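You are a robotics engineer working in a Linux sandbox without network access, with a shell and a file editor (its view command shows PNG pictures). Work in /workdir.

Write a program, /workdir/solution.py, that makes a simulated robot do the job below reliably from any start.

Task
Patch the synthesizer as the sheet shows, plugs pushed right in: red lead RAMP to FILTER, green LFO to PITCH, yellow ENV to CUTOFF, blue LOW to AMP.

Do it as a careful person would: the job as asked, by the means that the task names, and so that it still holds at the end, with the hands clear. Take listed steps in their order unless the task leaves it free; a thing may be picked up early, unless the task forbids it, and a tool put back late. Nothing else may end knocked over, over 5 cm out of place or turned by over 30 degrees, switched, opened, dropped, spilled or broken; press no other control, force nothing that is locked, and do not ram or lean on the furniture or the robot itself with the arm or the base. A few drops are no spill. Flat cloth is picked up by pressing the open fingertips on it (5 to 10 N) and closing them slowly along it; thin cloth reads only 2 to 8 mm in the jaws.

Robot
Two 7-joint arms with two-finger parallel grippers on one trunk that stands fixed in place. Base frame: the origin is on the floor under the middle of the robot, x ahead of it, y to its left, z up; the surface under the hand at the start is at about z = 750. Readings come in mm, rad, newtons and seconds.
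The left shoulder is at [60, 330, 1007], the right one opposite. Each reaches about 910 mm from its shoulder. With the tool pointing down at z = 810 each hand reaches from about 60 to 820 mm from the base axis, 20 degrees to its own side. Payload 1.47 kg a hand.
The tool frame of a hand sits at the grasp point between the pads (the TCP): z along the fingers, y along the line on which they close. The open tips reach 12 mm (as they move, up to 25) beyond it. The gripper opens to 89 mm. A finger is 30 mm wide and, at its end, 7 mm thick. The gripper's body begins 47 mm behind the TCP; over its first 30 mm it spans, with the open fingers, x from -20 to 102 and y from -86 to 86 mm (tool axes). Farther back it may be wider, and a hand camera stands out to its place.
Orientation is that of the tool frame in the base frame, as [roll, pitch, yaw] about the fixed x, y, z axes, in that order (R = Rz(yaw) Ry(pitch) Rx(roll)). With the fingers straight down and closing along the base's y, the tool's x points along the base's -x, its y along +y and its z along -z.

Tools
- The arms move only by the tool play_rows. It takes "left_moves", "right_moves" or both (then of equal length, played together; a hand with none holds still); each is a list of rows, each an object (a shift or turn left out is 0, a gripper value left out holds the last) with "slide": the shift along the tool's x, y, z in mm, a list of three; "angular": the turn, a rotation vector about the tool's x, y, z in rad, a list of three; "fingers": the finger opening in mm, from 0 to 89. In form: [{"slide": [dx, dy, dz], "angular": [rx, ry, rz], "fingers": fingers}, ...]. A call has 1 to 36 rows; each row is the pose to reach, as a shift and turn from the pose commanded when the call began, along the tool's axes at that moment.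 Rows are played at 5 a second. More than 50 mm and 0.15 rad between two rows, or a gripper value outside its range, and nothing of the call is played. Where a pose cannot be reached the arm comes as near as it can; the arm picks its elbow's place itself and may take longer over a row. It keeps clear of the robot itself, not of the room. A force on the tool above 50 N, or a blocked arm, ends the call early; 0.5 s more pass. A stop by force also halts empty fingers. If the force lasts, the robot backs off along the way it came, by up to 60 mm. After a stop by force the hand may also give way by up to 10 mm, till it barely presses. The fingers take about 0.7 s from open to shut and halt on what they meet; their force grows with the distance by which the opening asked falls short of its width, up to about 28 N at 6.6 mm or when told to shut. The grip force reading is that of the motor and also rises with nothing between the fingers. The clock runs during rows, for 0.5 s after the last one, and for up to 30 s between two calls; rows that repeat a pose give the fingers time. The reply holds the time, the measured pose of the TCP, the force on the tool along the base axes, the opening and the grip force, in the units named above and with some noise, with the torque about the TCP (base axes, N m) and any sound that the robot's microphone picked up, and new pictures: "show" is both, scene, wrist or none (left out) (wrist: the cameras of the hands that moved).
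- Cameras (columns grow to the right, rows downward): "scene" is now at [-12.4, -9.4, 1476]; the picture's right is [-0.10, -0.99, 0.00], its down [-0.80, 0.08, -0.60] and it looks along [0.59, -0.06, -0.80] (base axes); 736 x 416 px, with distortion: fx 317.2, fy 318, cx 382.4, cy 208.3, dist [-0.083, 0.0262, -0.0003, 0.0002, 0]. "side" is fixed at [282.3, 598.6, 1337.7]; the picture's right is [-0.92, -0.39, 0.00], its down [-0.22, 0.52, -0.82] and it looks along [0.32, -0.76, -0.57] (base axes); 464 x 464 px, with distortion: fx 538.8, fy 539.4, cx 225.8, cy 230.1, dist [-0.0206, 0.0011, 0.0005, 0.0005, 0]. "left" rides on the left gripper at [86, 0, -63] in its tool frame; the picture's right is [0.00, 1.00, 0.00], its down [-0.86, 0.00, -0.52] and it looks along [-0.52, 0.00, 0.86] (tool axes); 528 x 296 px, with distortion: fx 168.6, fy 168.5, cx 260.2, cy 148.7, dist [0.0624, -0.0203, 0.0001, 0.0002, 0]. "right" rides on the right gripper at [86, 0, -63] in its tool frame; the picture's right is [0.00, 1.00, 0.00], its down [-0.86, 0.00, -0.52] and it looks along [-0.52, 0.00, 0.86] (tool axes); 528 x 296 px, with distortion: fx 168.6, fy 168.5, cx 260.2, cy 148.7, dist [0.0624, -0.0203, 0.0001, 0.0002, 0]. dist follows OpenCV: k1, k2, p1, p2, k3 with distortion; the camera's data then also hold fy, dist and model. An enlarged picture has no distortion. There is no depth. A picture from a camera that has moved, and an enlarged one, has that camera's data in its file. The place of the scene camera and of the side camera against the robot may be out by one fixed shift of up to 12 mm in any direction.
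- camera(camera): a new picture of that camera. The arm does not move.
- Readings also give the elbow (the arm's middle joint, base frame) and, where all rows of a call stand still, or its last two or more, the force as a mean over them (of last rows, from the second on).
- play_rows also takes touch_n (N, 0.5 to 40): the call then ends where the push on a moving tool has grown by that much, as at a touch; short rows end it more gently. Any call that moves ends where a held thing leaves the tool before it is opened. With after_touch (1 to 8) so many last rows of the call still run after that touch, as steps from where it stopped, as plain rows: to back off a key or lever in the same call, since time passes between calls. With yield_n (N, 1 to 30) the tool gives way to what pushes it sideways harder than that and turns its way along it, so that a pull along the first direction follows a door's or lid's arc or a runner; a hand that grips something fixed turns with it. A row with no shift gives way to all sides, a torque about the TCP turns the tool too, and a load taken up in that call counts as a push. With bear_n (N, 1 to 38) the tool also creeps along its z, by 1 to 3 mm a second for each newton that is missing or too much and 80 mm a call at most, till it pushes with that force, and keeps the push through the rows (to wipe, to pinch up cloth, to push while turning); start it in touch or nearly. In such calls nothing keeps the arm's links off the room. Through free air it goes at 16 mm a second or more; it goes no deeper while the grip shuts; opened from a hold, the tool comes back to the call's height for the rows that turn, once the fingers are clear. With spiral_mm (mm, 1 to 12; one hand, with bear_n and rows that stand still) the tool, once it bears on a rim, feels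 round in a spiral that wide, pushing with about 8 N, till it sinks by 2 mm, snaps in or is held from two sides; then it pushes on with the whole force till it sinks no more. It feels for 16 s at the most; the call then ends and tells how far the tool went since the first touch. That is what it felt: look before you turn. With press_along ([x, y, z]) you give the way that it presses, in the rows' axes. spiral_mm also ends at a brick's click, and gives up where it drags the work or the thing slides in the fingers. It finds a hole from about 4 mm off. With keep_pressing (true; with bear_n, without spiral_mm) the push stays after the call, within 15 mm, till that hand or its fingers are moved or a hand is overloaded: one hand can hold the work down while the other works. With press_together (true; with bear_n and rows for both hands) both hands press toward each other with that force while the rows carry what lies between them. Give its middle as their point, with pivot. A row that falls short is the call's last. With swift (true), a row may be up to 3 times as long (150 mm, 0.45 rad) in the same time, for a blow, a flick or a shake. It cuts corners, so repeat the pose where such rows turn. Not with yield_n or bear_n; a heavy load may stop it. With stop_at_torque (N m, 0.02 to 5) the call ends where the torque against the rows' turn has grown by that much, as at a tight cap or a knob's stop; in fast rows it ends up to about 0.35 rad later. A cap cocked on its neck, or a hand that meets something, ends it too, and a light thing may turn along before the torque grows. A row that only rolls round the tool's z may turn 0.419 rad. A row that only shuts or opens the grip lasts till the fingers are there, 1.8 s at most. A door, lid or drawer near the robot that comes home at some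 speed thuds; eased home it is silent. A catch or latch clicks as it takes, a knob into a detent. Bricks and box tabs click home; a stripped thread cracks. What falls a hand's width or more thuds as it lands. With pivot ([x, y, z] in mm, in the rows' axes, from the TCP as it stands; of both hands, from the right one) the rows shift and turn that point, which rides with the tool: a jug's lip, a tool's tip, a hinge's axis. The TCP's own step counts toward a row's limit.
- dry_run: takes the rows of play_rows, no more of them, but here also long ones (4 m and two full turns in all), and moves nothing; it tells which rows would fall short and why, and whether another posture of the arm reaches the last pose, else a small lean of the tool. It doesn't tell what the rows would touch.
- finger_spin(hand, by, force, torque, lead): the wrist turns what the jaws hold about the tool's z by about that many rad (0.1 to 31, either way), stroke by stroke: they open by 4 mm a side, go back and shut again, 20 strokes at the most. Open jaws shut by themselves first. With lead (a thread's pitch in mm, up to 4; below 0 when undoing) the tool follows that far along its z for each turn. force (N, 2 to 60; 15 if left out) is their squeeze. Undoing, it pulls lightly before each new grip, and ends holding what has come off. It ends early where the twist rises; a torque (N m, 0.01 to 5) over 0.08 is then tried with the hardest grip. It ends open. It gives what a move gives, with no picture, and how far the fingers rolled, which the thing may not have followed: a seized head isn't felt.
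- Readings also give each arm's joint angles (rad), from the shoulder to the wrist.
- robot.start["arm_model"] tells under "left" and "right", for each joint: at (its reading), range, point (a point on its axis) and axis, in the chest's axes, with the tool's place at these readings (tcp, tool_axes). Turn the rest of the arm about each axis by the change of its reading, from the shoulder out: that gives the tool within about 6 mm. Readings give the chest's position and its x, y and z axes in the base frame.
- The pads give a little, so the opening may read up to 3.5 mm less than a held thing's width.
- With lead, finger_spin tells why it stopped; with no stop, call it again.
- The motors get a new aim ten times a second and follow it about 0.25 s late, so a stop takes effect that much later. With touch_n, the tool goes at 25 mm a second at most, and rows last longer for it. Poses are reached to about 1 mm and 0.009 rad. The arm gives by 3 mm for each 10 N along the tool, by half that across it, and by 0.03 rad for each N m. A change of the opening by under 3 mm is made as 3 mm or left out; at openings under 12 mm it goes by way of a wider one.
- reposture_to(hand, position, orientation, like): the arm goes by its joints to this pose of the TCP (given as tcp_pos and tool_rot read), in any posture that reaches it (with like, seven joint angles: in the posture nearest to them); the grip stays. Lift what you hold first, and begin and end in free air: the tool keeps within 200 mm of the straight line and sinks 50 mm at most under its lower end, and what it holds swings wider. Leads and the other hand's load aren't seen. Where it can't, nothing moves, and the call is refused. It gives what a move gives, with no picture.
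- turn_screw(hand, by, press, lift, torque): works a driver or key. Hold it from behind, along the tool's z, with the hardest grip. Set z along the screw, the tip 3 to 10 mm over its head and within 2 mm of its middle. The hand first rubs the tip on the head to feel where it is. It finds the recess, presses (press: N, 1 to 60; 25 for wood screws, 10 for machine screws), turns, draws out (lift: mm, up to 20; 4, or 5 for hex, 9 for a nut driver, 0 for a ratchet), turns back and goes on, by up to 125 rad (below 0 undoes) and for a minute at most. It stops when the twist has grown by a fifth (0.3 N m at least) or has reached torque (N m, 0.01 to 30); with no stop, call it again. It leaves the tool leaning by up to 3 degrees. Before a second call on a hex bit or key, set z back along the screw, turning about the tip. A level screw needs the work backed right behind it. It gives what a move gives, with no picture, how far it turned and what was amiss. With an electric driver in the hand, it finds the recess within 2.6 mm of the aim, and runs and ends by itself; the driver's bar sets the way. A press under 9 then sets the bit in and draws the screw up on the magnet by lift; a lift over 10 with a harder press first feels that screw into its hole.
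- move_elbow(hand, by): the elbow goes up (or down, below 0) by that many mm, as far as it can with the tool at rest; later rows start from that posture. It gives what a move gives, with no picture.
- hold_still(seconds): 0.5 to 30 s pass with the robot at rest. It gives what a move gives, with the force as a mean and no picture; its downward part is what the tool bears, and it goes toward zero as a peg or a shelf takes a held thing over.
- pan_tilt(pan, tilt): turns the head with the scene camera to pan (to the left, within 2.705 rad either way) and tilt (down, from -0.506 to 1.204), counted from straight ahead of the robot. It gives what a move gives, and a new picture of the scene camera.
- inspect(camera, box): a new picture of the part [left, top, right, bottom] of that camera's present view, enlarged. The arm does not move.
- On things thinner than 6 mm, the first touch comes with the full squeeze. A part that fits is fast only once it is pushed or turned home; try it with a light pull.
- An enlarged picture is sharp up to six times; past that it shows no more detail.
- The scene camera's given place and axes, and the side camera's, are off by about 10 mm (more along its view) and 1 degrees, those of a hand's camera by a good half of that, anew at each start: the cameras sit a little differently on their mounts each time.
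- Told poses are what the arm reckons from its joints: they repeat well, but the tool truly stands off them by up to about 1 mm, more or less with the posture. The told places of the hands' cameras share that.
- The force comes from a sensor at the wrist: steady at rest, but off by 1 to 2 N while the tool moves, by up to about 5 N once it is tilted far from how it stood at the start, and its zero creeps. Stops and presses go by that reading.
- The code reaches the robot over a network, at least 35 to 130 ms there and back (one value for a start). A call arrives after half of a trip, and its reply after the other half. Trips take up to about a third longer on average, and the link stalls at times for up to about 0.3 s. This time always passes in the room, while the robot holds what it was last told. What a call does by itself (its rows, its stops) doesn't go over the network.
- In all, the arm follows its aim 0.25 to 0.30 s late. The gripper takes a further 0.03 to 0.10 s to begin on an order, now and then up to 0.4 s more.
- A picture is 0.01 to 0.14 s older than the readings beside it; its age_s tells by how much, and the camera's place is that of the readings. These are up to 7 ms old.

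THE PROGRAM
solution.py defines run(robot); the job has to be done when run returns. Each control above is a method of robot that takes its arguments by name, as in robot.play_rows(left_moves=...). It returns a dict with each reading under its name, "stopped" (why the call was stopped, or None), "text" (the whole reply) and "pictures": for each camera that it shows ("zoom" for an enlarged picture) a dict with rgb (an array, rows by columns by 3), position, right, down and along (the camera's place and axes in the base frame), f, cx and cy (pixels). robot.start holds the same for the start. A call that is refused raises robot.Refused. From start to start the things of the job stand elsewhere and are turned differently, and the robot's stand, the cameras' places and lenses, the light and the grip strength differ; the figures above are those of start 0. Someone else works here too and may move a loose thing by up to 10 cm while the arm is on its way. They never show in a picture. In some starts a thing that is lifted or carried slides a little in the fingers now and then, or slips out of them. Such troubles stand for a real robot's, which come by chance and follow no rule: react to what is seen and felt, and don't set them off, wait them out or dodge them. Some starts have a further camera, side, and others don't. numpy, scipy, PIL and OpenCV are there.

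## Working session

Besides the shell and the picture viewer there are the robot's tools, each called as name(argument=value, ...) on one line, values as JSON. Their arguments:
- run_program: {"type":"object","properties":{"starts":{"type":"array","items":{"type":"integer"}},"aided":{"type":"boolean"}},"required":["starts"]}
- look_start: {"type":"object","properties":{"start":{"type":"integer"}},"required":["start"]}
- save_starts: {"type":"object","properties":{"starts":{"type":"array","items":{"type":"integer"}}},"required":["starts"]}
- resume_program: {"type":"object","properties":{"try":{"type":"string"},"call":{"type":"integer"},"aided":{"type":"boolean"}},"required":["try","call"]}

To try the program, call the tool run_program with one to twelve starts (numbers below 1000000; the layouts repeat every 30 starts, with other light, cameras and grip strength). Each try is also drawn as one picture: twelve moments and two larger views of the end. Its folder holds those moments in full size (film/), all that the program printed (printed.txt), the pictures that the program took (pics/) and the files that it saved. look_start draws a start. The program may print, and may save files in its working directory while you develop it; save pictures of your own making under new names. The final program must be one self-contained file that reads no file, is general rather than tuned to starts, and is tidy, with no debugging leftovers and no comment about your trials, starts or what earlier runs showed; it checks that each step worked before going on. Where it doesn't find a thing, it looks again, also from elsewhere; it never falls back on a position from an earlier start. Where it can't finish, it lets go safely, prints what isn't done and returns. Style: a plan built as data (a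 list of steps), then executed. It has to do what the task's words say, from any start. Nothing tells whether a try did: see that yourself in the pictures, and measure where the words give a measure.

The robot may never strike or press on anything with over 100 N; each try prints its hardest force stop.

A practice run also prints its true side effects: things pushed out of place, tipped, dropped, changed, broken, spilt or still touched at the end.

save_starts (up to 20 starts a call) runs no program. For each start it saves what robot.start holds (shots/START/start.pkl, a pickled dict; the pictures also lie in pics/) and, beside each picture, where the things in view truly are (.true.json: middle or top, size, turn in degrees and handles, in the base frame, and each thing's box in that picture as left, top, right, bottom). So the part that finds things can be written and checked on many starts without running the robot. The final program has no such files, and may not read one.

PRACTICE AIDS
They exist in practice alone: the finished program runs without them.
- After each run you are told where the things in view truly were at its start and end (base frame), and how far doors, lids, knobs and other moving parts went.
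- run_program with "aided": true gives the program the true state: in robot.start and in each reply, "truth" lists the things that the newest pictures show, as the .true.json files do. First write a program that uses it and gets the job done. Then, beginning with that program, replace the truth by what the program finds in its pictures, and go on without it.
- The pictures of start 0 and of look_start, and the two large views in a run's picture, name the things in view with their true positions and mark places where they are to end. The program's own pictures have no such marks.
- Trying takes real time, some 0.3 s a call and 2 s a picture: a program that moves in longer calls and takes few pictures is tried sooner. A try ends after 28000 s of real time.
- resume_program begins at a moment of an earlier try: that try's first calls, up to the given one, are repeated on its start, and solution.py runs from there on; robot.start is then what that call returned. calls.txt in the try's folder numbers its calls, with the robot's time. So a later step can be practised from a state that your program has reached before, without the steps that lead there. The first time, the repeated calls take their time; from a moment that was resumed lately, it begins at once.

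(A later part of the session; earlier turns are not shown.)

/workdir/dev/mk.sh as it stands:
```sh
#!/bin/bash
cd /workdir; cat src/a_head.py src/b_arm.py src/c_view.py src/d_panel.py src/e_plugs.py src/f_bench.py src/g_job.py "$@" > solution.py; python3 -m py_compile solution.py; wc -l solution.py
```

run_program(starts=[192,193,194,195,196,197,198,199,200,201,202,203], aided=true)

```text
start 192: the program ran to its end; ended at 770 s after 327 calls; force stops 0; side effects: none; picture: runs/032_start192/film.png
truly, at the start (base frame, mm): red patch lead middle [554.0, 142.0, 753.0]; red plug middle [457.0, 228.0, 757.0], turned 62.0 degrees; red plug middle [433.0, 195.0, 757.0], turned 57.0 degrees; green patch lead middle [587.0, 100.0, 755.0]; green plug middle [460.0, 138.0, 757.0], turned 80.0 degrees; green plug middle [457.0, 97.0, 757.0], turned 82.0 degrees; yellow patch lead middle [545.0, -347.0, 759.0]; yellow plug middle [445.0, -263.0, 757.0], turned 59.0 degrees; yellow plug middle [423.0, -299.0, 757.0], turned 59.0 degrees; blue patch lead middle [661.0, -281.0, 753.0]; blue plug middle [545.0, -343.0, 757.0], turned 127.0 degrees; blue plug middle [571.0, -376.0, 757.0], turned 127.0 degrees; synthesizer level knob middle [605.0, -159.0, 814.0], turned to 135.0 degrees (shut 0.0, open 270.0); synthesizer decay knob middle [608.0, -103.0, 814.0], turned to 135.0 degrees (shut 0.0, open 270.0); patch synthesizer middle [554.0, -72.0, 779.0], turned -93.0 degrees; synthesizer speed knob middle [611.0, -47.0, 814.0], turned to 135.0 degrees (shut 0.0, open 270.0)
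truly, at the end (base frame, mm): red patch lead middle [565.0, -61.0, 893.0]; red plug middle [509.0, -25.0, 813.0], turned -10.0 degrees; red plug middle [559.0, 17.0, 813.0], turned 49.0 degrees; green patch lead middle [524.0, -74.0, 845.0]; green plug middle [511.0, 20.0, 813.0], turned -16.0 degrees; green plug middle [554.0, -72.0, 813.0], turned 147.0 degrees; yellow patch lead middle [538.0, -50.0, 882.0]; yellow plug middle [504.0, -115.0, 813.0], turned -170.0 degrees; yellow plug middle [551.0, -117.0, 813.0], turned -74.0 degrees; blue patch lead middle [545.0, -102.0, 901.0]; blue plug middle [501.0, -160.0, 813.0], turned -171.0 degrees; blue plug middle [549.0, -162.0, 813.0], turned -102.0 degrees
truly, parts that move: synthesizer level knob turns from 0 (shut) to 270 (open) degrees: 135 at the start, 135 to 135 on the way, 135 at the end; synthesizer decay knob turns from 0 (shut) to 270 (open) degrees: 135 at the start, 135 to 135 on the way, 135 at the end; synthesizer speed knob turns from 0 (shut) to 270 (open) degrees: 135 at the start, 135 to 135 on the way, 135 at the end; synthesizer tune knob turns from 0 (shut) to 270 (open) degrees: 135 at the start, 135 to 135 on the way, 135 at the end
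The synthesizer is patched.

start 193: the program ran to its end; ended at 1379 s after 581 calls; force stops 0; side effects: none; picture: runs/032_start193/film.png
truly, at the start (base frame, mm): red patch lead middle [699.0, 147.0, 753.0]; red plug middle [591.0, 222.0, 757.0], turned 65.0 degrees; red plug middle [573.0, 184.0, 757.0], turned 65.0 degrees; green patch lead middle [539.0, 77.0, 762.0]; green plug middle [425.0, 126.0, 757.0], turned 72.0 degrees; green plug middle [411.0, 84.0, 757.0], turned 72.0 degrees; yellow patch lead middle [701.0, -260.0, 753.0]; yellow plug middle [587.0, -247.0, 757.0], turned 102.0 degrees; yellow plug middle [595.0, -288.0, 757.0], turned 102.0 degrees; blue patch lead middle [621.0, -320.0, 753.0]; blue plug middle [492.0, -317.0, 757.0], turned 126.0 degrees; blue plug middle [517.0, -351.0, 757.0], turned 126.0 degrees; synthesizer level knob middle [563.0, -163.0, 814.0], turned to 135.0 degrees (shut 0.0, open 270.0); synthesizer decay knob middle [560.0, -107.0, 814.0], turned to 135.0 degrees (shut 0.0, open 270.0); patch synthesizer middle [503.0, -82.0, 779.0], turned -87.0 degrees; synthesizer speed knob middle [558.0, -51.0, 814.0], turned to 135.0 degrees (shut 0.0, open 270.0)
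truly, at the end (base frame, mm): red patch lead middle [505.0, -76.0, 895.0]; red plug middle [488.0, -7.0, 813.0], turned -47.0 degrees; red plug middle [439.0, -51.0, 813.0], turned -5.0 degrees; green patch lead middle [473.0, -96.0, 836.0]; green plug middle [440.0, -6.0, 813.0], turned -22.0 degrees; green plug middle [485.0, -97.0, 813.0], turned -59.0 degrees; yellow patch lead middle [447.0, -173.0, 829.0]; yellow plug middle [436.0, -141.0, 813.0], turned -147.0 degrees; yellow plug middle [484.0, -142.0, 813.0], turned -171.0 degrees; blue patch lead middle [517.0, -163.0, 856.0]; blue plug middle [483.0, -187.0, 813.0], turned 91.0 degrees; blue plug middle [435.0, -186.0, 813.0], turned -171.0 degrees; synthesizer level knob middle [539.0, -182.0, 814.0], turned to 135.0 degrees (shut 0.0, open 270.0); synthesizer decay knob middle [541.0, -126.0, 814.0], turned to 135.0 degrees (shut 0.0, open 270.0)
truly, parts that move: synthesizer level knob turns from 0 (shut) to 270 (open) degrees: 135 at the start, 135 to 135 on the way, 135 at the end; synthesizer decay knob turns from 0 (shut) to 270 (open) degrees: 135 at the start, 135 to 135 on the way, 135 at the end; synthesizer speed knob turns from 0 (shut) to 270 (open) degrees: 135 at the start, 135 to 135 on the way, 135 at the end; synthesizer tune knob turns from 0 (shut) to 270 (open) degrees: 135 at the start, 135 to 135 on the way, 135 at the end
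push a yellow plug into ENV: the hand's camera does not show the plug where it was seen
push a yellow plug into ENV: the hand's camera does not show the plug where it was seen
push a yellow plug into ENV: the yellow plug did not snap into ENV
push a yellow plug into ENV: the fingers missed the cord
push a yellow plug into ENV: a finger came down on something beside the plug
push a yellow plug into ENV: a finger came down on something beside the plug
push a yellow plug into ENV: the lead slipped out of the right hand
The synthesizer is patched.

start 194: the program ran to its end; ended at 759 s after 335 calls; force stops 0; side effects: none; picture: runs/032_start194/film.png
truly, at the start (base frame, mm): red patch lead middle [707.0, 242.0, 754.0]; red plug middle [598.0, 317.0, 757.0], turned 64.0 degrees; red plug middle [580.0, 279.0, 757.0], turned 65.0 degrees; green patch lead middle [736.0, 203.0, 754.0]; green plug middle [608.0, 229.0, 757.0], turned 87.0 degrees; green plug middle [605.0, 188.0, 757.0], turned 87.0 degrees; yellow patch lead middle [557.0, -127.0, 755.0]; yellow plug middle [454.0, -62.0, 757.0], turned 111.0 degrees; yellow plug middle [469.0, -101.0, 757.0], turned 111.0 degrees; blue patch lead middle [596.0, -183.0, 753.0]; blue plug middle [465.0, -196.0, 757.0], turned 105.0 degrees; blue plug middle [476.0, -236.0, 757.0], turned 105.0 degrees; synthesizer tune knob middle [668.0, 113.0, 814.0], turned to 135.0 degrees (shut 0.0, open 270.0); synthesizer speed knob middle [668.0, 57.0, 814.0], turned to 135.0 degrees (shut 0.0, open 270.0); patch synthesizer middle [613.0, 28.0, 779.0], turned -89.0 degrees; synthesizer decay knob middle [669.0, 1.0, 814.0], turned to 135.0 degrees (shut 0.0, open 270.0)
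truly, at the end (base frame, mm): red patch lead middle [626.0, 88.0, 917.0]; red plug middle [563.0, 74.0, 813.0], turned 11.0 degrees; red plug middle [610.0, 119.0, 813.0], turned 72.0 degrees; green patch lead middle [637.0, 72.0, 913.0]; green plug middle [563.0, 119.0, 813.0], turned 4.0 degrees; green plug middle [612.0, 29.0, 813.0], turned 163.0 degrees; yellow patch lead middle [549.0, 21.0, 825.0]; yellow plug middle [564.0, -16.0, 813.0], turned -173.0 degrees; yellow plug middle [612.0, -16.0, 813.0], turned -32.0 degrees; blue patch lead middle [588.0, 7.0, 891.0]; blue plug middle [613.0, -60.0, 813.0], turned 127.0 degrees; blue plug middle [565.0, -61.0, 813.0], turned -179.0 degrees
truly, parts that move: synthesizer tune knob turns from 0 (shut) to 270 (open) degrees: 135 at the start, 135 to 135 on the way, 135 at the end; synthesizer speed knob turns from 0 (shut) to 270 (open) degrees: 135 at the start, 135 to 135 on the way, 135 at the end; synthesizer decay knob turns from 0 (shut) to 270 (open) degrees: 135 at the start, 135 to 135 on the way, 135 at the end; synthesizer level knob turns from 0 (shut) to 270 (open) degrees: 135 at the start, 135 to 135 on the way, 135 at the end
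The synthesizer is patched.

start 195: the program ran to its end; ended at 755 s after 329 calls; force stops 0; side effects: none; picture: runs/032_start195/film.png
truly, at the start (base frame, mm): red patch lead middle [765.0, 300.0, 753.0]; red plug middle [642.0, 252.0, 757.0], turned 120.0 degrees; red plug middle [664.0, 216.0, 757.0], turned 120.0 degrees; green patch lead middle [741.0, 117.0, 753.0]; green plug middle [610.0, 121.0, 757.0], turned 97.0 degrees; green plug middle [615.0, 80.0, 757.0], turned 97.0 degrees; yellow patch lead middle [636.0, -250.0, 753.0]; yellow plug middle [509.0, -216.0, 757.0], turned 84.0 degrees; yellow plug middle [505.0, -258.0, 757.0], turned 84.0 degrees; blue patch lead middle [795.0, -438.0, 753.0]; blue plug middle [694.0, -353.0, 757.0], turned 59.0 degrees; blue plug middle [672.0, -389.0, 757.0], turned 59.0 degrees; synthesizer level knob middle [728.0, -168.0, 814.0], turned to 135.0 degrees (shut 0.0, open 270.0); patch synthesizer middle [675.0, -82.0, 779.0], turned -92.0 degrees; synthesizer decay knob middle [730.0, -112.0, 814.0], turned to 135.0 degrees (shut 0.0, open 270.0)
truly, at the end (base frame, mm): red patch lead middle [716.0, -26.0, 891.0]; red plug middle [629.0, -35.0, 813.0], turned 5.0 degrees; red plug middle [678.0, 8.0, 813.0], turned 50.0 degrees; green patch lead middle [716.0, -39.0, 891.0]; green plug middle [630.0, 9.0, 813.0], turned 21.0 degrees; green plug middle [675.0, -82.0, 813.0], turned 151.0 degrees; yellow patch lead middle [656.0, -58.0, 889.0]; yellow plug middle [674.0, -127.0, 813.0], turned 115.0 degrees; yellow plug middle [626.0, -126.0, 813.0], turned -170.0 degrees; blue patch lead middle [641.0, -104.0, 891.0]; blue plug middle [672.0, -172.0, 813.0],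 turned 129.0 degrees; blue plug middle [624.0, -170.0, 813.0], turned 180.0 degrees
truly, parts that move: synthesizer level knob turns from 0 (shut) to 270 (open) degrees: 135 at the start, 135 to 135 on the way, 135 at the end; synthesizer decay knob turns from 0 (shut) to 270 (open) degrees: 135 at the start, 135 to 135 on the way, 135 at the end; synthesizer tune knob turns from 0 (shut) to 270 (open) degrees: 135 at the start, 135 to 135 on the way, 135 at the end; synthesizer speed knob turns from 0 (shut) to 270 (open) degrees: 135 at the start, 135 to 135 on the way, 135 at the end
The synthesizer is patched.

start 196: the program ran to its end; ended at 830 s after 379 calls; force stops 0; side effects: none; picture: runs/032_start196/film.png
truly, at the start (base frame, mm): red patch lead middle [824.0, 201.0, 753.0]; red plug middle [736.0, 299.0, 757.0], turned 52.0 degrees; red plug middle [710.0, 266.0, 757.0], turned 52.0 degrees; green patch lead middle [775.0, 126.0, 753.0]; green plug middle [657.0, 184.0, 757.0], turned 73.0 degrees; green plug middle [644.0, 144.0, 757.0], turned 73.0 degrees; yellow patch lead middle [757.0, -214.0, 753.0]; yellow plug middle [626.0, -199.0, 757.0], turned 93.0 degrees; yellow plug middle [628.0, -241.0, 757.0], turned 94.0 degrees; blue patch lead middle [611.0, -258.0, 753.0]; blue plug middle [481.0, -275.0, 757.0], turned 107.0 degrees; blue plug middle [493.0, -315.0, 757.0], turned 107.0 degrees; synthesizer level knob middle [699.0, -103.0, 814.0], turned to 135.0 degrees (shut 0.0, open 270.0); synthesizer tune knob middle [675.0, 63.0, 814.0], turned to 135.0 degrees (shut 0.0, open 270.0); patch synthesizer middle [632.0, -28.0, 779.0], turned -82.0 degrees; synthesizer decay knob middle [691.0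, -48.0, 814.0], turned to 135.0 degrees (shut 0.0, open 270.0)
truly, at the end (base frame, mm): red patch lead middle [655.0, -3.0, 861.0]; red plug middle [578.0, 10.0, 813.0], turned -41.0 degrees; red plug middle [619.0, 61.0, 813.0], turned 112.0 degrees; green patch lead middle [657.0, 29.0, 903.0]; green plug middle [572.0, 54.0, 813.0], turned 1.0 degrees; green plug middle [632.0, -28.0, 813.0], turned 160.0 degrees; yellow patch lead middle [598.0, -30.0, 918.0]; yellow plug middle [591.0, -79.0, 813.0], turned 177.0 degrees; yellow plug middle [638.0, -73.0, 813.0], turned -108.0 degrees; blue patch lead middle [621.0, -65.0, 911.0]; blue plug middle [597.0, -124.0, 813.0], turned -167.0 degrees; blue plug middle [645.0, -117.0, 813.0], turned -104.0 degrees
truly, parts that move: synthesizer level knob turns from 0 (shut) to 270 (open) degrees: 135 at the start, 135 to 135 on the way, 135 at the end; synthesizer tune knob turns from 0 (shut) to 270 (open) degrees: 135 at the start, 135 to 135 on the way, 135 at the end; synthesizer decay knob turns from 0 (shut) to 270 (open) degrees: 135 at the start, 135 to 135 on the way, 135 at the end; synthesizer speed knob turns from 0 (shut) to 270 (open) degrees: 135 at the start, 135 to 135 on the way, 135 at the end
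push a red plug into FILTER: the FILTER jack is not where it was
push a yellow plug into CUTOFF: a finger came down on something beside the plug
The synthesizer is patched.

start 197: the program ran to its end; ended at 1160 s after 482 calls; force stops 0; side effects: none; picture: runs/032_start197/film.png
truly, at the start (base frame, mm): red patch lead middle [621.0, 180.0, 753.0]; red plug middle [490.0, 178.0, 757.0], turned 100.0 degrees; red plug middle [497.0, 137.0, 757.0], turned 100.0 degrees; green patch lead middle [649.0, 30.0, 753.0]; green plug middle [517.0, 39.0, 758.0], turned 96.0 degrees; green plug middle [522.0, -3.0, 758.0], turned 95.0 degrees; yellow patch lead middle [594.0, -134.0, 801.0]; yellow plug middle [492.0, -164.0, 757.0], turned 106.0 degrees; yellow plug middle [504.0, -205.0, 757.0], turned 106.0 degrees; blue patch lead middle [709.0, -273.0, 753.0]; blue plug middle [590.0, -329.0, 757.0], turned 125.0 degrees; blue plug middle [614.0, -364.0, 757.0], turned 125.0 degrees; synthesizer tune knob middle [738.0, 9.0, 814.0], turned to 135.0 degrees (shut 0.0, open 270.0); patch synthesizer middle [684.0, -76.0, 779.0], turned -89.0 degrees; synthesizer level knob middle [741.0, -159.0, 814.0], turned to 135.0 degrees (shut 0.0, open 270.0); synthesizer speed knob middle [739.0, -47.0, 814.0], turned to 135.0 degrees (shut 0.0, open 270.0)
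truly, at the end (base frame, mm): red patch lead middle [678.0, -69.0, 841.0]; red plug middle [637.0, -31.0, 813.0], turned -122.0 degrees; red plug middle [684.0, 14.0, 813.0], turned -17.0 degrees; green patch lead middle [652.0, -44.0, 927.0]; green plug middle [685.0, -76.0, 813.0], turned 34.0 degrees; green plug middle [636.0, 14.0, 813.0], turned 30.0 degrees; yellow patch lead middle [690.0, -181.0, 832.0]; yellow plug middle [638.0, -122.0, 813.0], turned 118.0 degrees; yellow plug middle [686.0, -121.0, 813.0], turned -161.0 degrees; blue patch lead middle [705.0, -118.0, 851.0]; blue plug middle [686.0, -166.0, 813.0], turned 33.0 degrees; blue plug middle [638.0, -166.0, 813.0], turned -115.0 degrees
truly, parts that move: synthesizer tune knob turns from 0 (shut) to 270 (open) degrees: 135 at the start, 135 to 135 on the way, 135 at the end; synthesizer level knob turns from 0 (shut) to 270 (open) degrees: 135 at the start, 135 to 135 on the way, 135 at the end; synthesizer speed knob turns from 0 (shut) to 270 (open) degrees: 135 at the start, 135 to 135 on the way, 135 at the end; synthesizer decay knob turns from 0 (shut) to 270 (open) degrees: 135 at the start, 135 to 135 on the way, 135 at the end
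push a red plug into FILTER: the red plug did not snap into FILTER
push a blue plug into AMP: the blue plug did not snap into AMP
The synthesizer is patched.

start 198: the program ran to its end; ended at 793 s after 340 calls; force stops 0; side effects: none; picture: runs/032_start198/film.png
truly, at the start (base frame, mm): red patch lead middle [569.0, 178.0, 753.0]; red plug middle [458.0, 250.0, 757.0], turned 66.0 degrees; red plug middle [441.0, 212.0, 757.0], turned 66.0 degrees; green patch lead middle [553.0, 179.0, 756.0]; green plug middle [466.0, 153.0, 757.0], turned 70.0 degrees; green plug middle [452.0, 113.0, 757.0], turned 70.0 degrees; yellow patch lead middle [767.0, -136.0, 773.0]; yellow plug middle [678.0, -155.0, 757.0], turned 103.0 degrees; yellow plug middle [687.0, -195.0, 757.0], turned 103.0 degrees; blue patch lead middle [735.0, -262.0, 753.0]; blue plug middle [612.0, -276.0, 757.0], turned 102.0 degrees; blue plug middle [621.0, -317.0, 757.0], turned 102.0 degrees; synthesizer level knob middle [661.0, -72.0, 814.0], turned to 135.0 degrees (shut 0.0, open 270.0); synthesizer decay knob middle [663.0, -16.0, 814.0], turned to 135.0 degrees (shut 0.0, open 270.0); patch synthesizer middle [608.0, 13.0, 779.0], turned -92.0 degrees; synthesizer tune knob middle [666.0, 96.0, 814.0], turned to 135.0 degrees (shut 0.0, open 270.0)
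truly, at the end (base frame, mm): red patch lead middle [617.0, 27.0, 877.0]; red plug middle [610.0, 103.0, 813.0], turned -93.0 degrees; red plug middle [560.0, 59.0, 813.0], turned 2.0 degrees; green patch lead middle [597.0, 67.0, 865.0]; green plug middle [562.0, 104.0, 813.0], turned 7.0 degrees; green plug middle [607.0, 13.0, 813.0], turned 155.0 degrees; yellow patch lead middle [579.0, 11.0, 850.0]; yellow plug middle [606.0, -32.0, 813.0], turned 134.0 degrees; yellow plug middle [558.0, -31.0, 813.0], turned 58.0 degrees; blue patch lead middle [565.0, -17.0, 892.0]; blue plug middle [604.0, -77.0, 813.0], turned 132.0 degrees; blue plug middle [556.0, -75.0, 813.0], turned -172.0 degrees
truly, parts that move: synthesizer level knob turns from 0 (shut) to 270 (open) degrees: 135 at the start, 135 to 135 on the way, 135 at the end; synthesizer decay knob turns from 0 (shut) to 270 (open) degrees: 135 at the start, 135 to 135 on the way, 135 at the end; synthesizer tune knob turns from 0 (shut) to 270 (open) degrees: 135 at the start, 135 to 135 on the way, 135 at the end; synthesizer speed knob turns from 0 (shut) to 270 (open) degrees: 135 at the start, 135 to 135 on the way, 135 at the end
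The synthesizer is patched.

start 199: the program ran to its end; ended at 712 s after 323 calls; force stops 0; side effects: none; picture: runs/032_start199/film.png
truly, at the start (base frame, mm): red patch lead middle [507.0, 155.0, 753.0]; red plug middle [380.0, 137.0, 757.0], turned 100.0 degrees; red plug middle [387.0, 96.0, 757.0], turned 100.0 degrees; green patch lead middle [692.0, 69.0, 753.0]; green plug middle [578.0, 135.0, 757.0], turned 69.0 degrees; green plug middle [563.0, 96.0, 757.0], turned 69.0 degrees; yellow patch lead middle [598.0, -264.0, 753.0]; yellow plug middle [467.0, -248.0, 757.0], turned 92.0 degrees; yellow plug middle [469.0, -290.0, 757.0], turned 92.0 degrees; blue patch lead middle [697.0, -423.0, 753.0]; blue plug middle [598.0, -336.0, 757.0], turned 58.0 degrees; blue plug middle [576.0, -372.0, 757.0], turned 58.0 degrees; synthesizer tune knob middle [606.0, -5.0, 814.0], turned to 135.0 degrees (shut 0.0, open 270.0); synthesizer speed knob middle [598.0, -61.0, 814.0], turned to 135.0 degrees (shut 0.0, open 270.0); synthesizer level knob middle [582.0, -171.0, 814.0], turned to 135.0 degrees (shut 0.0, open 270.0); patch synthesizer middle [538.0, -80.0, 779.0], turned -98.0 degrees
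truly, at the end (base frame, mm): red patch lead middle [556.0, -66.0, 893.0]; red plug middle [497.0, -29.0, 813.0], turned -9.0 degrees; red plug middle [551.0, 9.0, 813.0], turned 27.0 degrees; green patch lead middle [586.0, -33.0, 883.0]; green plug middle [504.0, 16.0, 813.0], turned -10.0 degrees; green plug middle [538.0, -80.0, 813.0], turned 147.0 degrees; yellow patch lead middle [511.0, -54.0, 892.0]; yellow plug middle [532.0, -125.0, 813.0], turned 121.0 degrees; yellow plug middle [485.0, -118.0, 813.0], turned -174.0 degrees; blue patch lead middle [504.0, -101.0, 897.0]; blue plug middle [526.0, -169.0, 813.0], turned 129.0 degrees; blue plug middle [478.0, -163.0, 813.0], turned -169.0 degrees; synthesizer level knob middle [582.0, -171.0, 814.0], turned to 135.0 degrees (shut 0.0, open 270.0)
truly, parts that move: synthesizer tune knob turns from 0 (shut) to 270 (open) degrees: 135 at the start, 135 to 135 on the way, 135 at the end; synthesizer speed knob turns from 0 (shut) to 270 (open) degrees: 135 at the start, 135 to 135 on the way, 135 at the end; synthesizer level knob turns from 0 (shut) to 270 (open) degrees: 135 at the start, 135 to 135 on the way, 135 at the end; synthesizer decay knob turns from 0 (shut) to 270 (open) degrees: 135 at the start, 135 to 135 on the way, 135 at the end
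The synthesizer is patched.

start 200: the program ran to its end; ended at 773 s after 327 calls; force stops 0; side effects: none; picture: runs/032_start200/film.png
truly, at the start (base frame, mm): red patch lead middle [707.0, 194.0, 753.0]; red plug middle [606.0, 278.0, 757.0], turned 60.0 degrees; red plug middle [584.0, 242.0, 757.0], turned 60.0 degrees; green patch lead middle [596.0, 143.0, 753.0]; green plug middle [468.0, 172.0, 757.0], turned 86.0 degrees; green plug middle [465.0, 131.0, 757.0], turned 86.0 degrees; yellow patch lead middle [664.0, -216.0, 753.0]; yellow plug middle [536.0, -198.0, 757.0], turned 90.0 degrees; yellow plug middle [536.0, -239.0, 757.0], turned 90.0 degrees; blue patch lead middle [502.0, -273.0, 753.0]; blue plug middle [391.0, -204.0, 757.0], turned 67.0 degrees; blue plug middle [374.0, -243.0, 757.0], turned 67.0 degrees; synthesizer tune knob middle [589.0, 42.0, 814.0], turned to 135.0 degrees (shut 0.0, open 270.0); synthesizer speed knob middle [588.0, -14.0, 814.0], turned to 135.0 degrees (shut 0.0, open 270.0); patch synthesizer middle [532.0, -42.0, 779.0], turned -91.0 degrees; synthesizer decay knob middle [587.0, -70.0, 814.0], turned to 135.0 degrees (shut 0.0, open 270.0)
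truly, at the end (base frame, mm): red patch lead middle [564.0, -2.0, 889.0]; red plug middle [484.0, 4.0, 813.0], turned -3.0 degrees; red plug middle [533.0, 48.0, 813.0], turned 100.0 degrees; green patch lead middle [568.0, -14.0, 886.0]; green plug middle [485.0, 49.0, 813.0], turned -3.0 degrees; green plug middle [532.0, -42.0, 813.0], turned 146.0 degrees; yellow patch lead middle [557.0, -85.0, 855.0]; yellow plug middle [483.0, -86.0, 813.0], turned 176.0 degrees; yellow plug middle [531.0, -87.0, 813.0], turned -95.0 degrees; blue patch lead middle [505.0, -66.0, 896.0]; blue plug middle [531.0, -132.0, 813.0], turned 138.0 degrees; blue plug middle [483.0, -131.0, 813.0], turned -156.0 degrees
truly, parts that move: synthesizer tune knob turns from 0 (shut) to 270 (open) degrees: 135 at the start, 135 to 135 on the way, 135 at the end; synthesizer speed knob turns from 0 (shut) to 270 (open) degrees: 135 at the start, 135 to 135 on the way, 135 at the end; synthesizer decay knob turns from 0 (shut) to 270 (open) degrees: 135 at the start, 134.9 to 135 on the way, 134.9 at the end; synthesizer level knob turns from 0 (shut) to 270 (open) degrees: 135 at the start, 135 to 135 on the way, 135 at the end
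The synthesizer is patched.

start 201: the program ran to its end; ended at 873 s after 383 calls; force stops 0; side effects: none; picture: runs/032_start201/film.png
truly, at the start (base frame, mm): red patch lead middle [810.0, 238.0, 753.0]; red plug middle [699.0, 308.0, 757.0], turned 67.0 degrees; red plug middle [682.0, 270.0, 757.0], turned 67.0 degrees; green patch lead middle [619.0, 233.0, 753.0]; green plug middle [498.0, 209.0, 757.0], turned 111.0 degrees; green plug middle [514.0, 171.0, 757.0], turned 111.0 degrees; yellow patch lead middle [634.0, -160.0, 753.0]; yellow plug middle [511.0, -114.0, 757.0], turned 79.0 degrees; yellow plug middle [503.0, -155.0, 757.0], turned 79.0 degrees; blue patch lead middle [812.0, -193.0, 756.0]; blue plug middle [740.0, -209.0, 757.0], turned 97.0 degrees; blue plug middle [746.0, -251.0, 757.0], turned 97.0 degrees; synthesizer level knob middle [708.0, -64.0, 814.0], turned to 135.0 degrees (shut 0.0, open 270.0); patch synthesizer middle [652.0, 20.0, 779.0], turned -90.0 degrees; synthesizer decay knob middle [708.0, -8.0, 814.0], turned to 135.0 degrees (shut 0.0, open 270.0); synthesizer tune knob middle [708.0, 104.0, 814.0], turned to 135.0 degrees (shut 0.0, open 270.0)
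truly, at the end (base frame, mm): red patch lead middle [675.0, 44.0, 893.0]; red plug middle [604.0, 65.0, 813.0], turned 111.0 degrees; red plug middle [652.0, 110.0, 813.0], turned 97.0 degrees; green patch lead middle [681.0, 60.0, 910.0]; green plug middle [604.0, 110.0, 813.0], turned 11.0 degrees; green plug middle [652.0, 20.0, 813.0], turned 127.0 degrees; yellow patch lead middle [641.0, 41.0, 891.0]; yellow plug middle [604.0, -25.0, 813.0], turned -170.0 degrees; yellow plug middle [651.0, -25.0, 813.0], turned -101.0 degrees; blue patch lead middle [641.0, -51.0, 877.0]; blue plug middle [604.0, -70.0, 813.0], turned -8.0 degrees; blue plug middle [651.0, -70.0, 813.0], turned -79.0 degrees
truly, parts that move: synthesizer level knob turns from 0 (shut) to 270 (open) degrees: 135 at the start, 135 to 135 on the way, 135 at the end; synthesizer decay knob turns from 0 (shut) to 270 (open) degrees: 135 at the start, 135 to 135 on the way, 135 at the end; synthesizer tune knob turns from 0 (shut) to 270 (open) degrees: 135 at the start, 135 to 135 on the way, 135 at the end; synthesizer speed knob turns from 0 (shut) to 270 (open) degrees: 135 at the start, 135 to 135 on the way, 135 at the end
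The synthesizer is patched.

start 202: the program ran to its end; ended at 775 s after 328 calls; force stops 0; side effects: none; picture: runs/032_start202/film.png
truly, at the start (base frame, mm): red patch lead middle [674.0, 320.0, 753.0]; red plug middle [548.0, 281.0, 757.0], turned 116.0 degrees; red plug middle [567.0, 244.0, 757.0], turned 116.0 degrees; green patch lead middle [707.0, 148.0, 753.0]; green plug middle [579.0, 176.0, 757.0], turned 87.0 degrees; green plug middle [577.0, 134.0, 757.0], turned 87.0 degrees; yellow patch lead middle [664.0, -218.0, 753.0]; yellow plug middle [537.0, -186.0, 757.0], turned 85.0 degrees; yellow plug middle [533.0, -227.0, 757.0], turned 85.0 degrees; blue patch lead middle [701.0, -295.0, 754.0]; blue plug middle [609.0, -304.0, 757.0], turned 76.0 degrees; blue plug middle [598.0, -344.0, 757.0], turned 76.0 degrees; synthesizer tune knob middle [604.0, 55.0, 814.0], turned to 135.0 degrees (shut 0.0, open 270.0); synthesizer speed knob middle [600.0, -1.0, 814.0], turned to 135.0 degrees (shut 0.0, open 270.0); patch synthesizer middle [542.0, -25.0, 779.0], turned -94.0 degrees; synthesizer level knob middle [591.0, -113.0, 814.0], turned to 135.0 degrees (shut 0.0, open 270.0)
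truly, at the end (base frame, mm): red patch lead middle [584.0, 17.0, 873.0]; red plug middle [497.0, 24.0, 813.0], turned -5.0 degrees; red plug middle [548.0, 65.0, 813.0], turned 105.0 degrees; green patch lead middle [583.0, 4.0, 870.0]; green plug middle [501.0, 68.0, 813.0], turned -3.0 degrees; green plug middle [542.0, -25.0, 813.0], turned 155.0 degrees; yellow patch lead middle [518.0, 0.0, 889.0]; yellow plug middle [538.0, -70.0, 813.0], turned 108.0 degrees; yellow plug middle [491.0, -66.0, 813.0], turned -172.0 degrees; blue patch lead middle [463.0, -125.0, 890.0]; blue plug middle [487.0, -111.0, 813.0], turned -173.0 degrees; blue plug middle [535.0, -115.0, 813.0], turned -107.0 degrees
truly, parts that move: synthesizer tune knob turns from 0 (shut) to 270 (open) degrees: 135 at the start, 135 to 135 on the way, 135 at the end; synthesizer speed knob turns from 0 (shut) to 270 (open) degrees: 135 at the start, 135 to 135 on the way, 135 at the end; synthesizer level knob turns from 0 (shut) to 270 (open) degrees: 135 at the start, 135 to 135 on the way, 135 at the end; synthesizer decay knob turns from 0 (shut) to 270 (open) degrees: 135 at the start, 135 to 135 on the way, 135 at the end
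The synthesizer is patched.

start 203: the program ran to its end; ended at 894 s after 375 calls; force stops 0; side effects: none; picture: runs/032_start203/film.png
truly, at the start (base frame, mm): red patch lead middle [786.0, 112.0, 753.0]; red plug middle [667.0, 168.0, 757.0], turned 74.0 degrees; red plug middle [656.0, 128.0, 757.0], turned 74.0 degrees; green patch lead middle [589.0, 16.0, 753.0]; green plug middle [471.0, 52.0, 757.0], turned 69.0 degrees; green plug middle [456.0, 13.0, 757.0], turned 69.0 degrees; yellow patch lead middle [579.0, -246.0, 753.0]; yellow plug middle [450.0, -220.0, 758.0], turned 87.0 degrees; yellow plug middle [448.0, -261.0, 757.0], turned 87.0 degrees; blue patch lead middle [750.0, -390.0, 753.0]; blue plug middle [647.0, -422.0, 757.0], turned 103.0 degrees; blue plug middle [657.0, -462.0, 757.0], turned 103.0 degrees; synthesizer tune knob middle [677.0, -53.0, 814.0], turned to 135.0 degrees (shut 0.0, open 270.0); patch synthesizer middle [618.0, -135.0, 779.0], turned -92.0 degrees; synthesizer level knob middle [671.0, -221.0, 814.0], turned to 135.0 degrees (shut 0.0, open 270.0)
truly, at the end (base frame, mm): red patch lead middle [642.0, -112.0, 886.0]; red plug middle [570.0, -86.0, 813.0], turned 1.0 degrees; red plug middle [619.0, -43.0, 813.0], turned 58.0 degrees; green patch lead middle [653.0, -66.0, 891.0]; green plug middle [572.0, -41.0, 813.0], turned 10.0 degrees; green plug middle [616.0, -133.0, 813.0], turned 146.0 degrees; yellow patch lead middle [651.0, -179.0, 888.0]; yellow plug middle [615.0, -178.0, 813.0], turned 115.0 degrees; yellow plug middle [567.0, -176.0, 813.0], turned 178.0 degrees; blue patch lead middle [552.0, -190.0, 871.0]; blue plug middle [565.0, -221.0, 813.0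], turned -175.0 degrees; blue plug middle [613.0, -223.0, 813.0], turned -27.0 degrees
truly, parts that move: synthesizer tune knob turns from 0 (shut) to 270 (open) degrees: 135 at the start, 135 to 135 on the way, 135 at the end; synthesizer level knob turns from 0 (shut) to 270 (open) degrees: 135 at the start, 135 to 135 on the way, 135 at the end; synthesizer decay knob turns from 0 (shut) to 270 (open) degrees: 135 at the start, 135 to 135 on the way, 135 at the end; synthesizer speed knob turns from 0 (shut) to 270 (open) degrees: 135 at the start, 135 to 135 on the way, 135 at the end
push a blue plug into LOW: the blue plug did not snap into LOW
The synthesizer is patched.
```

```bash
cd /workdir; cp solution.py tmp/sol_032dev.py; dev/mk.sh; cp -r src tmp/src_032; tmp/o.sh 032_193 032_196 032_197 032_203 032_201
```

```text
1784 solution.py
#### 032_193
36 FILTER l L9 0.0, 20, 6.0 (566,188) lay(251,-15) az-98 sw18 0.79 t1 h(-1,0,19) ok
75 RAMP r L9 (325,-8) az-45 t1 h(0,-1,18) ok
108 PITCH l L9 (417,129) lay(248,30) az-105 t1 h(-1,0,18) ok
147 LFO l L21 (232,57) az23 t1 h(2,1,18) ok
181 CUTOFF r L21 (582,-247) lay(255,-105) az105 sw2 0.58 t2 h(-2,2,19) ok
221 ENV | 227 the hand's camera does not show the plug wher
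232 ENV | 238 the hand's camera does not show the plug wher
243 ENV | 243 no grasp | 250 *  568.0 unplug play_rows r [461.6, -148.6, 872.4] F[-1.5, -1.2, -0.2] op 14.1 25.9 q[-0.5  0.5  0.4  2.2  1.1  1.4 -2.6] {'touch_ | 251 UNPLUGGED right lay(272,-43) az98 t1 h(-1,1,19) ok
276 ENV r L21 (209,-56) az75 J? J? J? t1 CORD h(0,0,20) [307: 832.9 NO] put(408,-342,784) | 316 the yellow plug did not snap into ENV
321 ENV | 331 the fingers missed the cord
337 ENV | 348 a finger came down on something beside the pl
353 ENV | 364 a finger came down on something beside the pl
369 ENV | 369 no grasp | 376 *  861.1 unplug play_rows r [462.0, -148.3, 872.2] F[-1.1, -0.5, 0.0] op 14.1 25.4 q[-0.5  0.5  0.4  2.2  1.1  1.4 -2.6] {'touch_n | 377 UNPLUGGED right lay(307,10) az97 t0 CORD h(0,2,18) ok
403 ENV r L15 (308,-92) az82 sw13 0.27 | 431 the lead slipped out of the right hand
437 ENV | 437 no grasp | 444 *  1034.4 unplug play_rows r [439.6, -160.6, 872.2] F[-0.9, -0.7, -0.2] op 14.1 26.2 q[-0.6  0.4  0.5  2.3  1.2  1.4 -2.7] {'touch | 445 UNPLUGGED right lay(234,-167) az98 t0 CORD h(0,2,18) ok
471 ENV l L15 (284,-245) R az0 t3 h(-1,-1,17) ok
504 AMP r L9 (513,-353) lay(274,-61) az105 t3 h(-2,3,22) ok
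544 LOW r L9 (285,-105) az75 J? J? J? t1 CORD h(0,0,22) ok | 580 !! The synthesizer is patched.
#### 032_196
36 FILTER l L3 (704,270) lay(414,132) az22 J? J? J? put(397,-13,778) | 73 the FILTER jack is not where it was
78 FILTER l L9 (389,116) lay(376,-20) az-90 sw5 0.54 t1 h(-1,-1,18) ok
117 RAMP l L9 (373,8) az-83 t1 h(-1,-2,13) ok
149 PITCH l L9 (650,186) lay(367,57) az-97 t1 h(-1,0,18) ok
188 LFO l L9 (376,83) az23 t1 h(0,2,18) ok
221 CUTOFF | 232 a finger came down on something beside the pl
237 CUTOFF r L9 10.0, 20, 3.5 (618,-200) lay(396,-141) az90 t1 h(-1,0,18) ok
276 ENV r L9 (468,-120) az75 t0 h(-1,1,20) ok
308 AMP r L9 (474,-277) lay(395,-154) az90 t2 h(-1,1,19) ok
347 LOW r L9 (455,-143) az75 t0 h(-1,1,20) ok | 379 !! The synthesizer is patched.
#### 032_197
36 FILTER l L9 (491,134) lay(443,-98) az-82 t1 h(-2,1,12) [67: 831.2 NO] R put(451,94,780) | 76 the red plug did not snap into FILTER
81 FILTER r L9 (381,-66) lay(443,-98) az-45 t2 h(0,4,19) ok
120 RAMP l L9 (440,-108) az-82 t3 h(1,0,21) ok
151 PITCH l L9 (515,-5) CAUGHT tip True -84.0 lay(433,13) az-75 t8 h(2,1,21) ok
204 LFO l L9 (476,-4) az22 t1 CORD h(-2,0,19) ok
237 CUTOFF | 237 no grasp | 247 pinch [ 497.3 -157.5  758.7] 65 ('right', array([ 554.6, -125.3,  780. ]), array(2.3)) lay(434,-123) put(504,-232,780)
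267 CUTOFF r L9 (427,-262) lay(444,-59) az75 t1 h(1,-1,22) ok
306 ENV r L9 (470,-119) az75 sw12 0.91 t7 CORD h(4,0,23) ok
339 AMP r L9 (586,-332) lay(435,-168) az83 t1 CORD h(-3,2,19) [371: 840.5 NO] [377: 844.2 NO] R put(551,-317,778) | 386 the blue plug did not snap into AMP
391 AMP | 401 pinch [ 639.7 -165.6  807. ] 0 ('right', array([ 628.4, -172.5,  832.4]), array(2.8))
410 AMP r L9 (429,-291) lay(444,-104) az53 t1 h(0,0,21) ok
448 LOW r L9 (457,-117) az75 sw6 0.56 t1 h(-1,0,21) ok | 480 !! The synthesizer is patched.
#### 032_203
36 FILTER l L9 (661,170) lay(367,-81) az-90 t1 h(0,1,18) ok
74 RAMP l L9 (366,-94) az-75 t0 h(-1,3,18) ok
106 PITCH l L9 (465,54) lay(369,-36) az-82 t1 h(0,0,19) ok
144 LFO l L9 (433,-47) az15 t1 h(-2,1,12) ok
178 CUTOFF r L9 (443,-262) CAUGHT tip True -84.0 lay(368,-139) az90 t2 h(1,-1,19) ok
231 ENV r L9 (421,-171) az75 t1 h(1,0,14) ok
265 AMP r L9 (642,-424) lay(361,-213) az98 t1 h(0,0,20) ok
304 LOW r L9 -10.0, 20, 3.5 (475,-226) az82 t1 h(3,0,18) [330: 831.2 NO] put(575,-397,782) | 339 the blue plug did not snap into LOW
344 LOW r L9 (561,-360) az82 t1 h(0,0,19) ok | 375 !! The synthesizer is patched.
#### 032_201
36 FILTER l L3 (692,311) lay(422,160) az23 t1 h(-1,0,13) ok
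75 RAMP l L15 (475,136) az-82 t1 h(0,0,20) ok
105 PITCH l L9 (491,207) lay(399,112) az-75 t2 h(0,0,13) ok
144 LFO l L9 (467,81) az22 t1 h(0,0,19) ok
176 CUTOFF r L9 (504,-113) lay(401,-56) az97 t1 h(0,0,19) ok
214 ENV r L9 (477,-33) az75 t0 h(-4,-1,19) ok
245 AMP r L-12 RELOC(733,-210) lay(408,-132) put(576,-219,779)
278 AMP r L9 (568,-228) lay(399,-68) az97 t1 h(0,0,20) ok
317 LOW | 317 no grasp | 324 *  733.3 unplug play_rows r [600.6, -89.3, 872.9] F[-4.7, 1.1, -4.3] op 13.7 27.5 q[-0.2  0.6  0.3  1.9  1.5  1.2 -2.5] {'touch_n' | 325 UNPLUGGED right lay(409,-5) az90 t0 h(0,0,12) ok
351 LOW r L9 (505,-38) az75 t1 h(-2,0,19) ok | 383 !! The synthesizer is patched.
```

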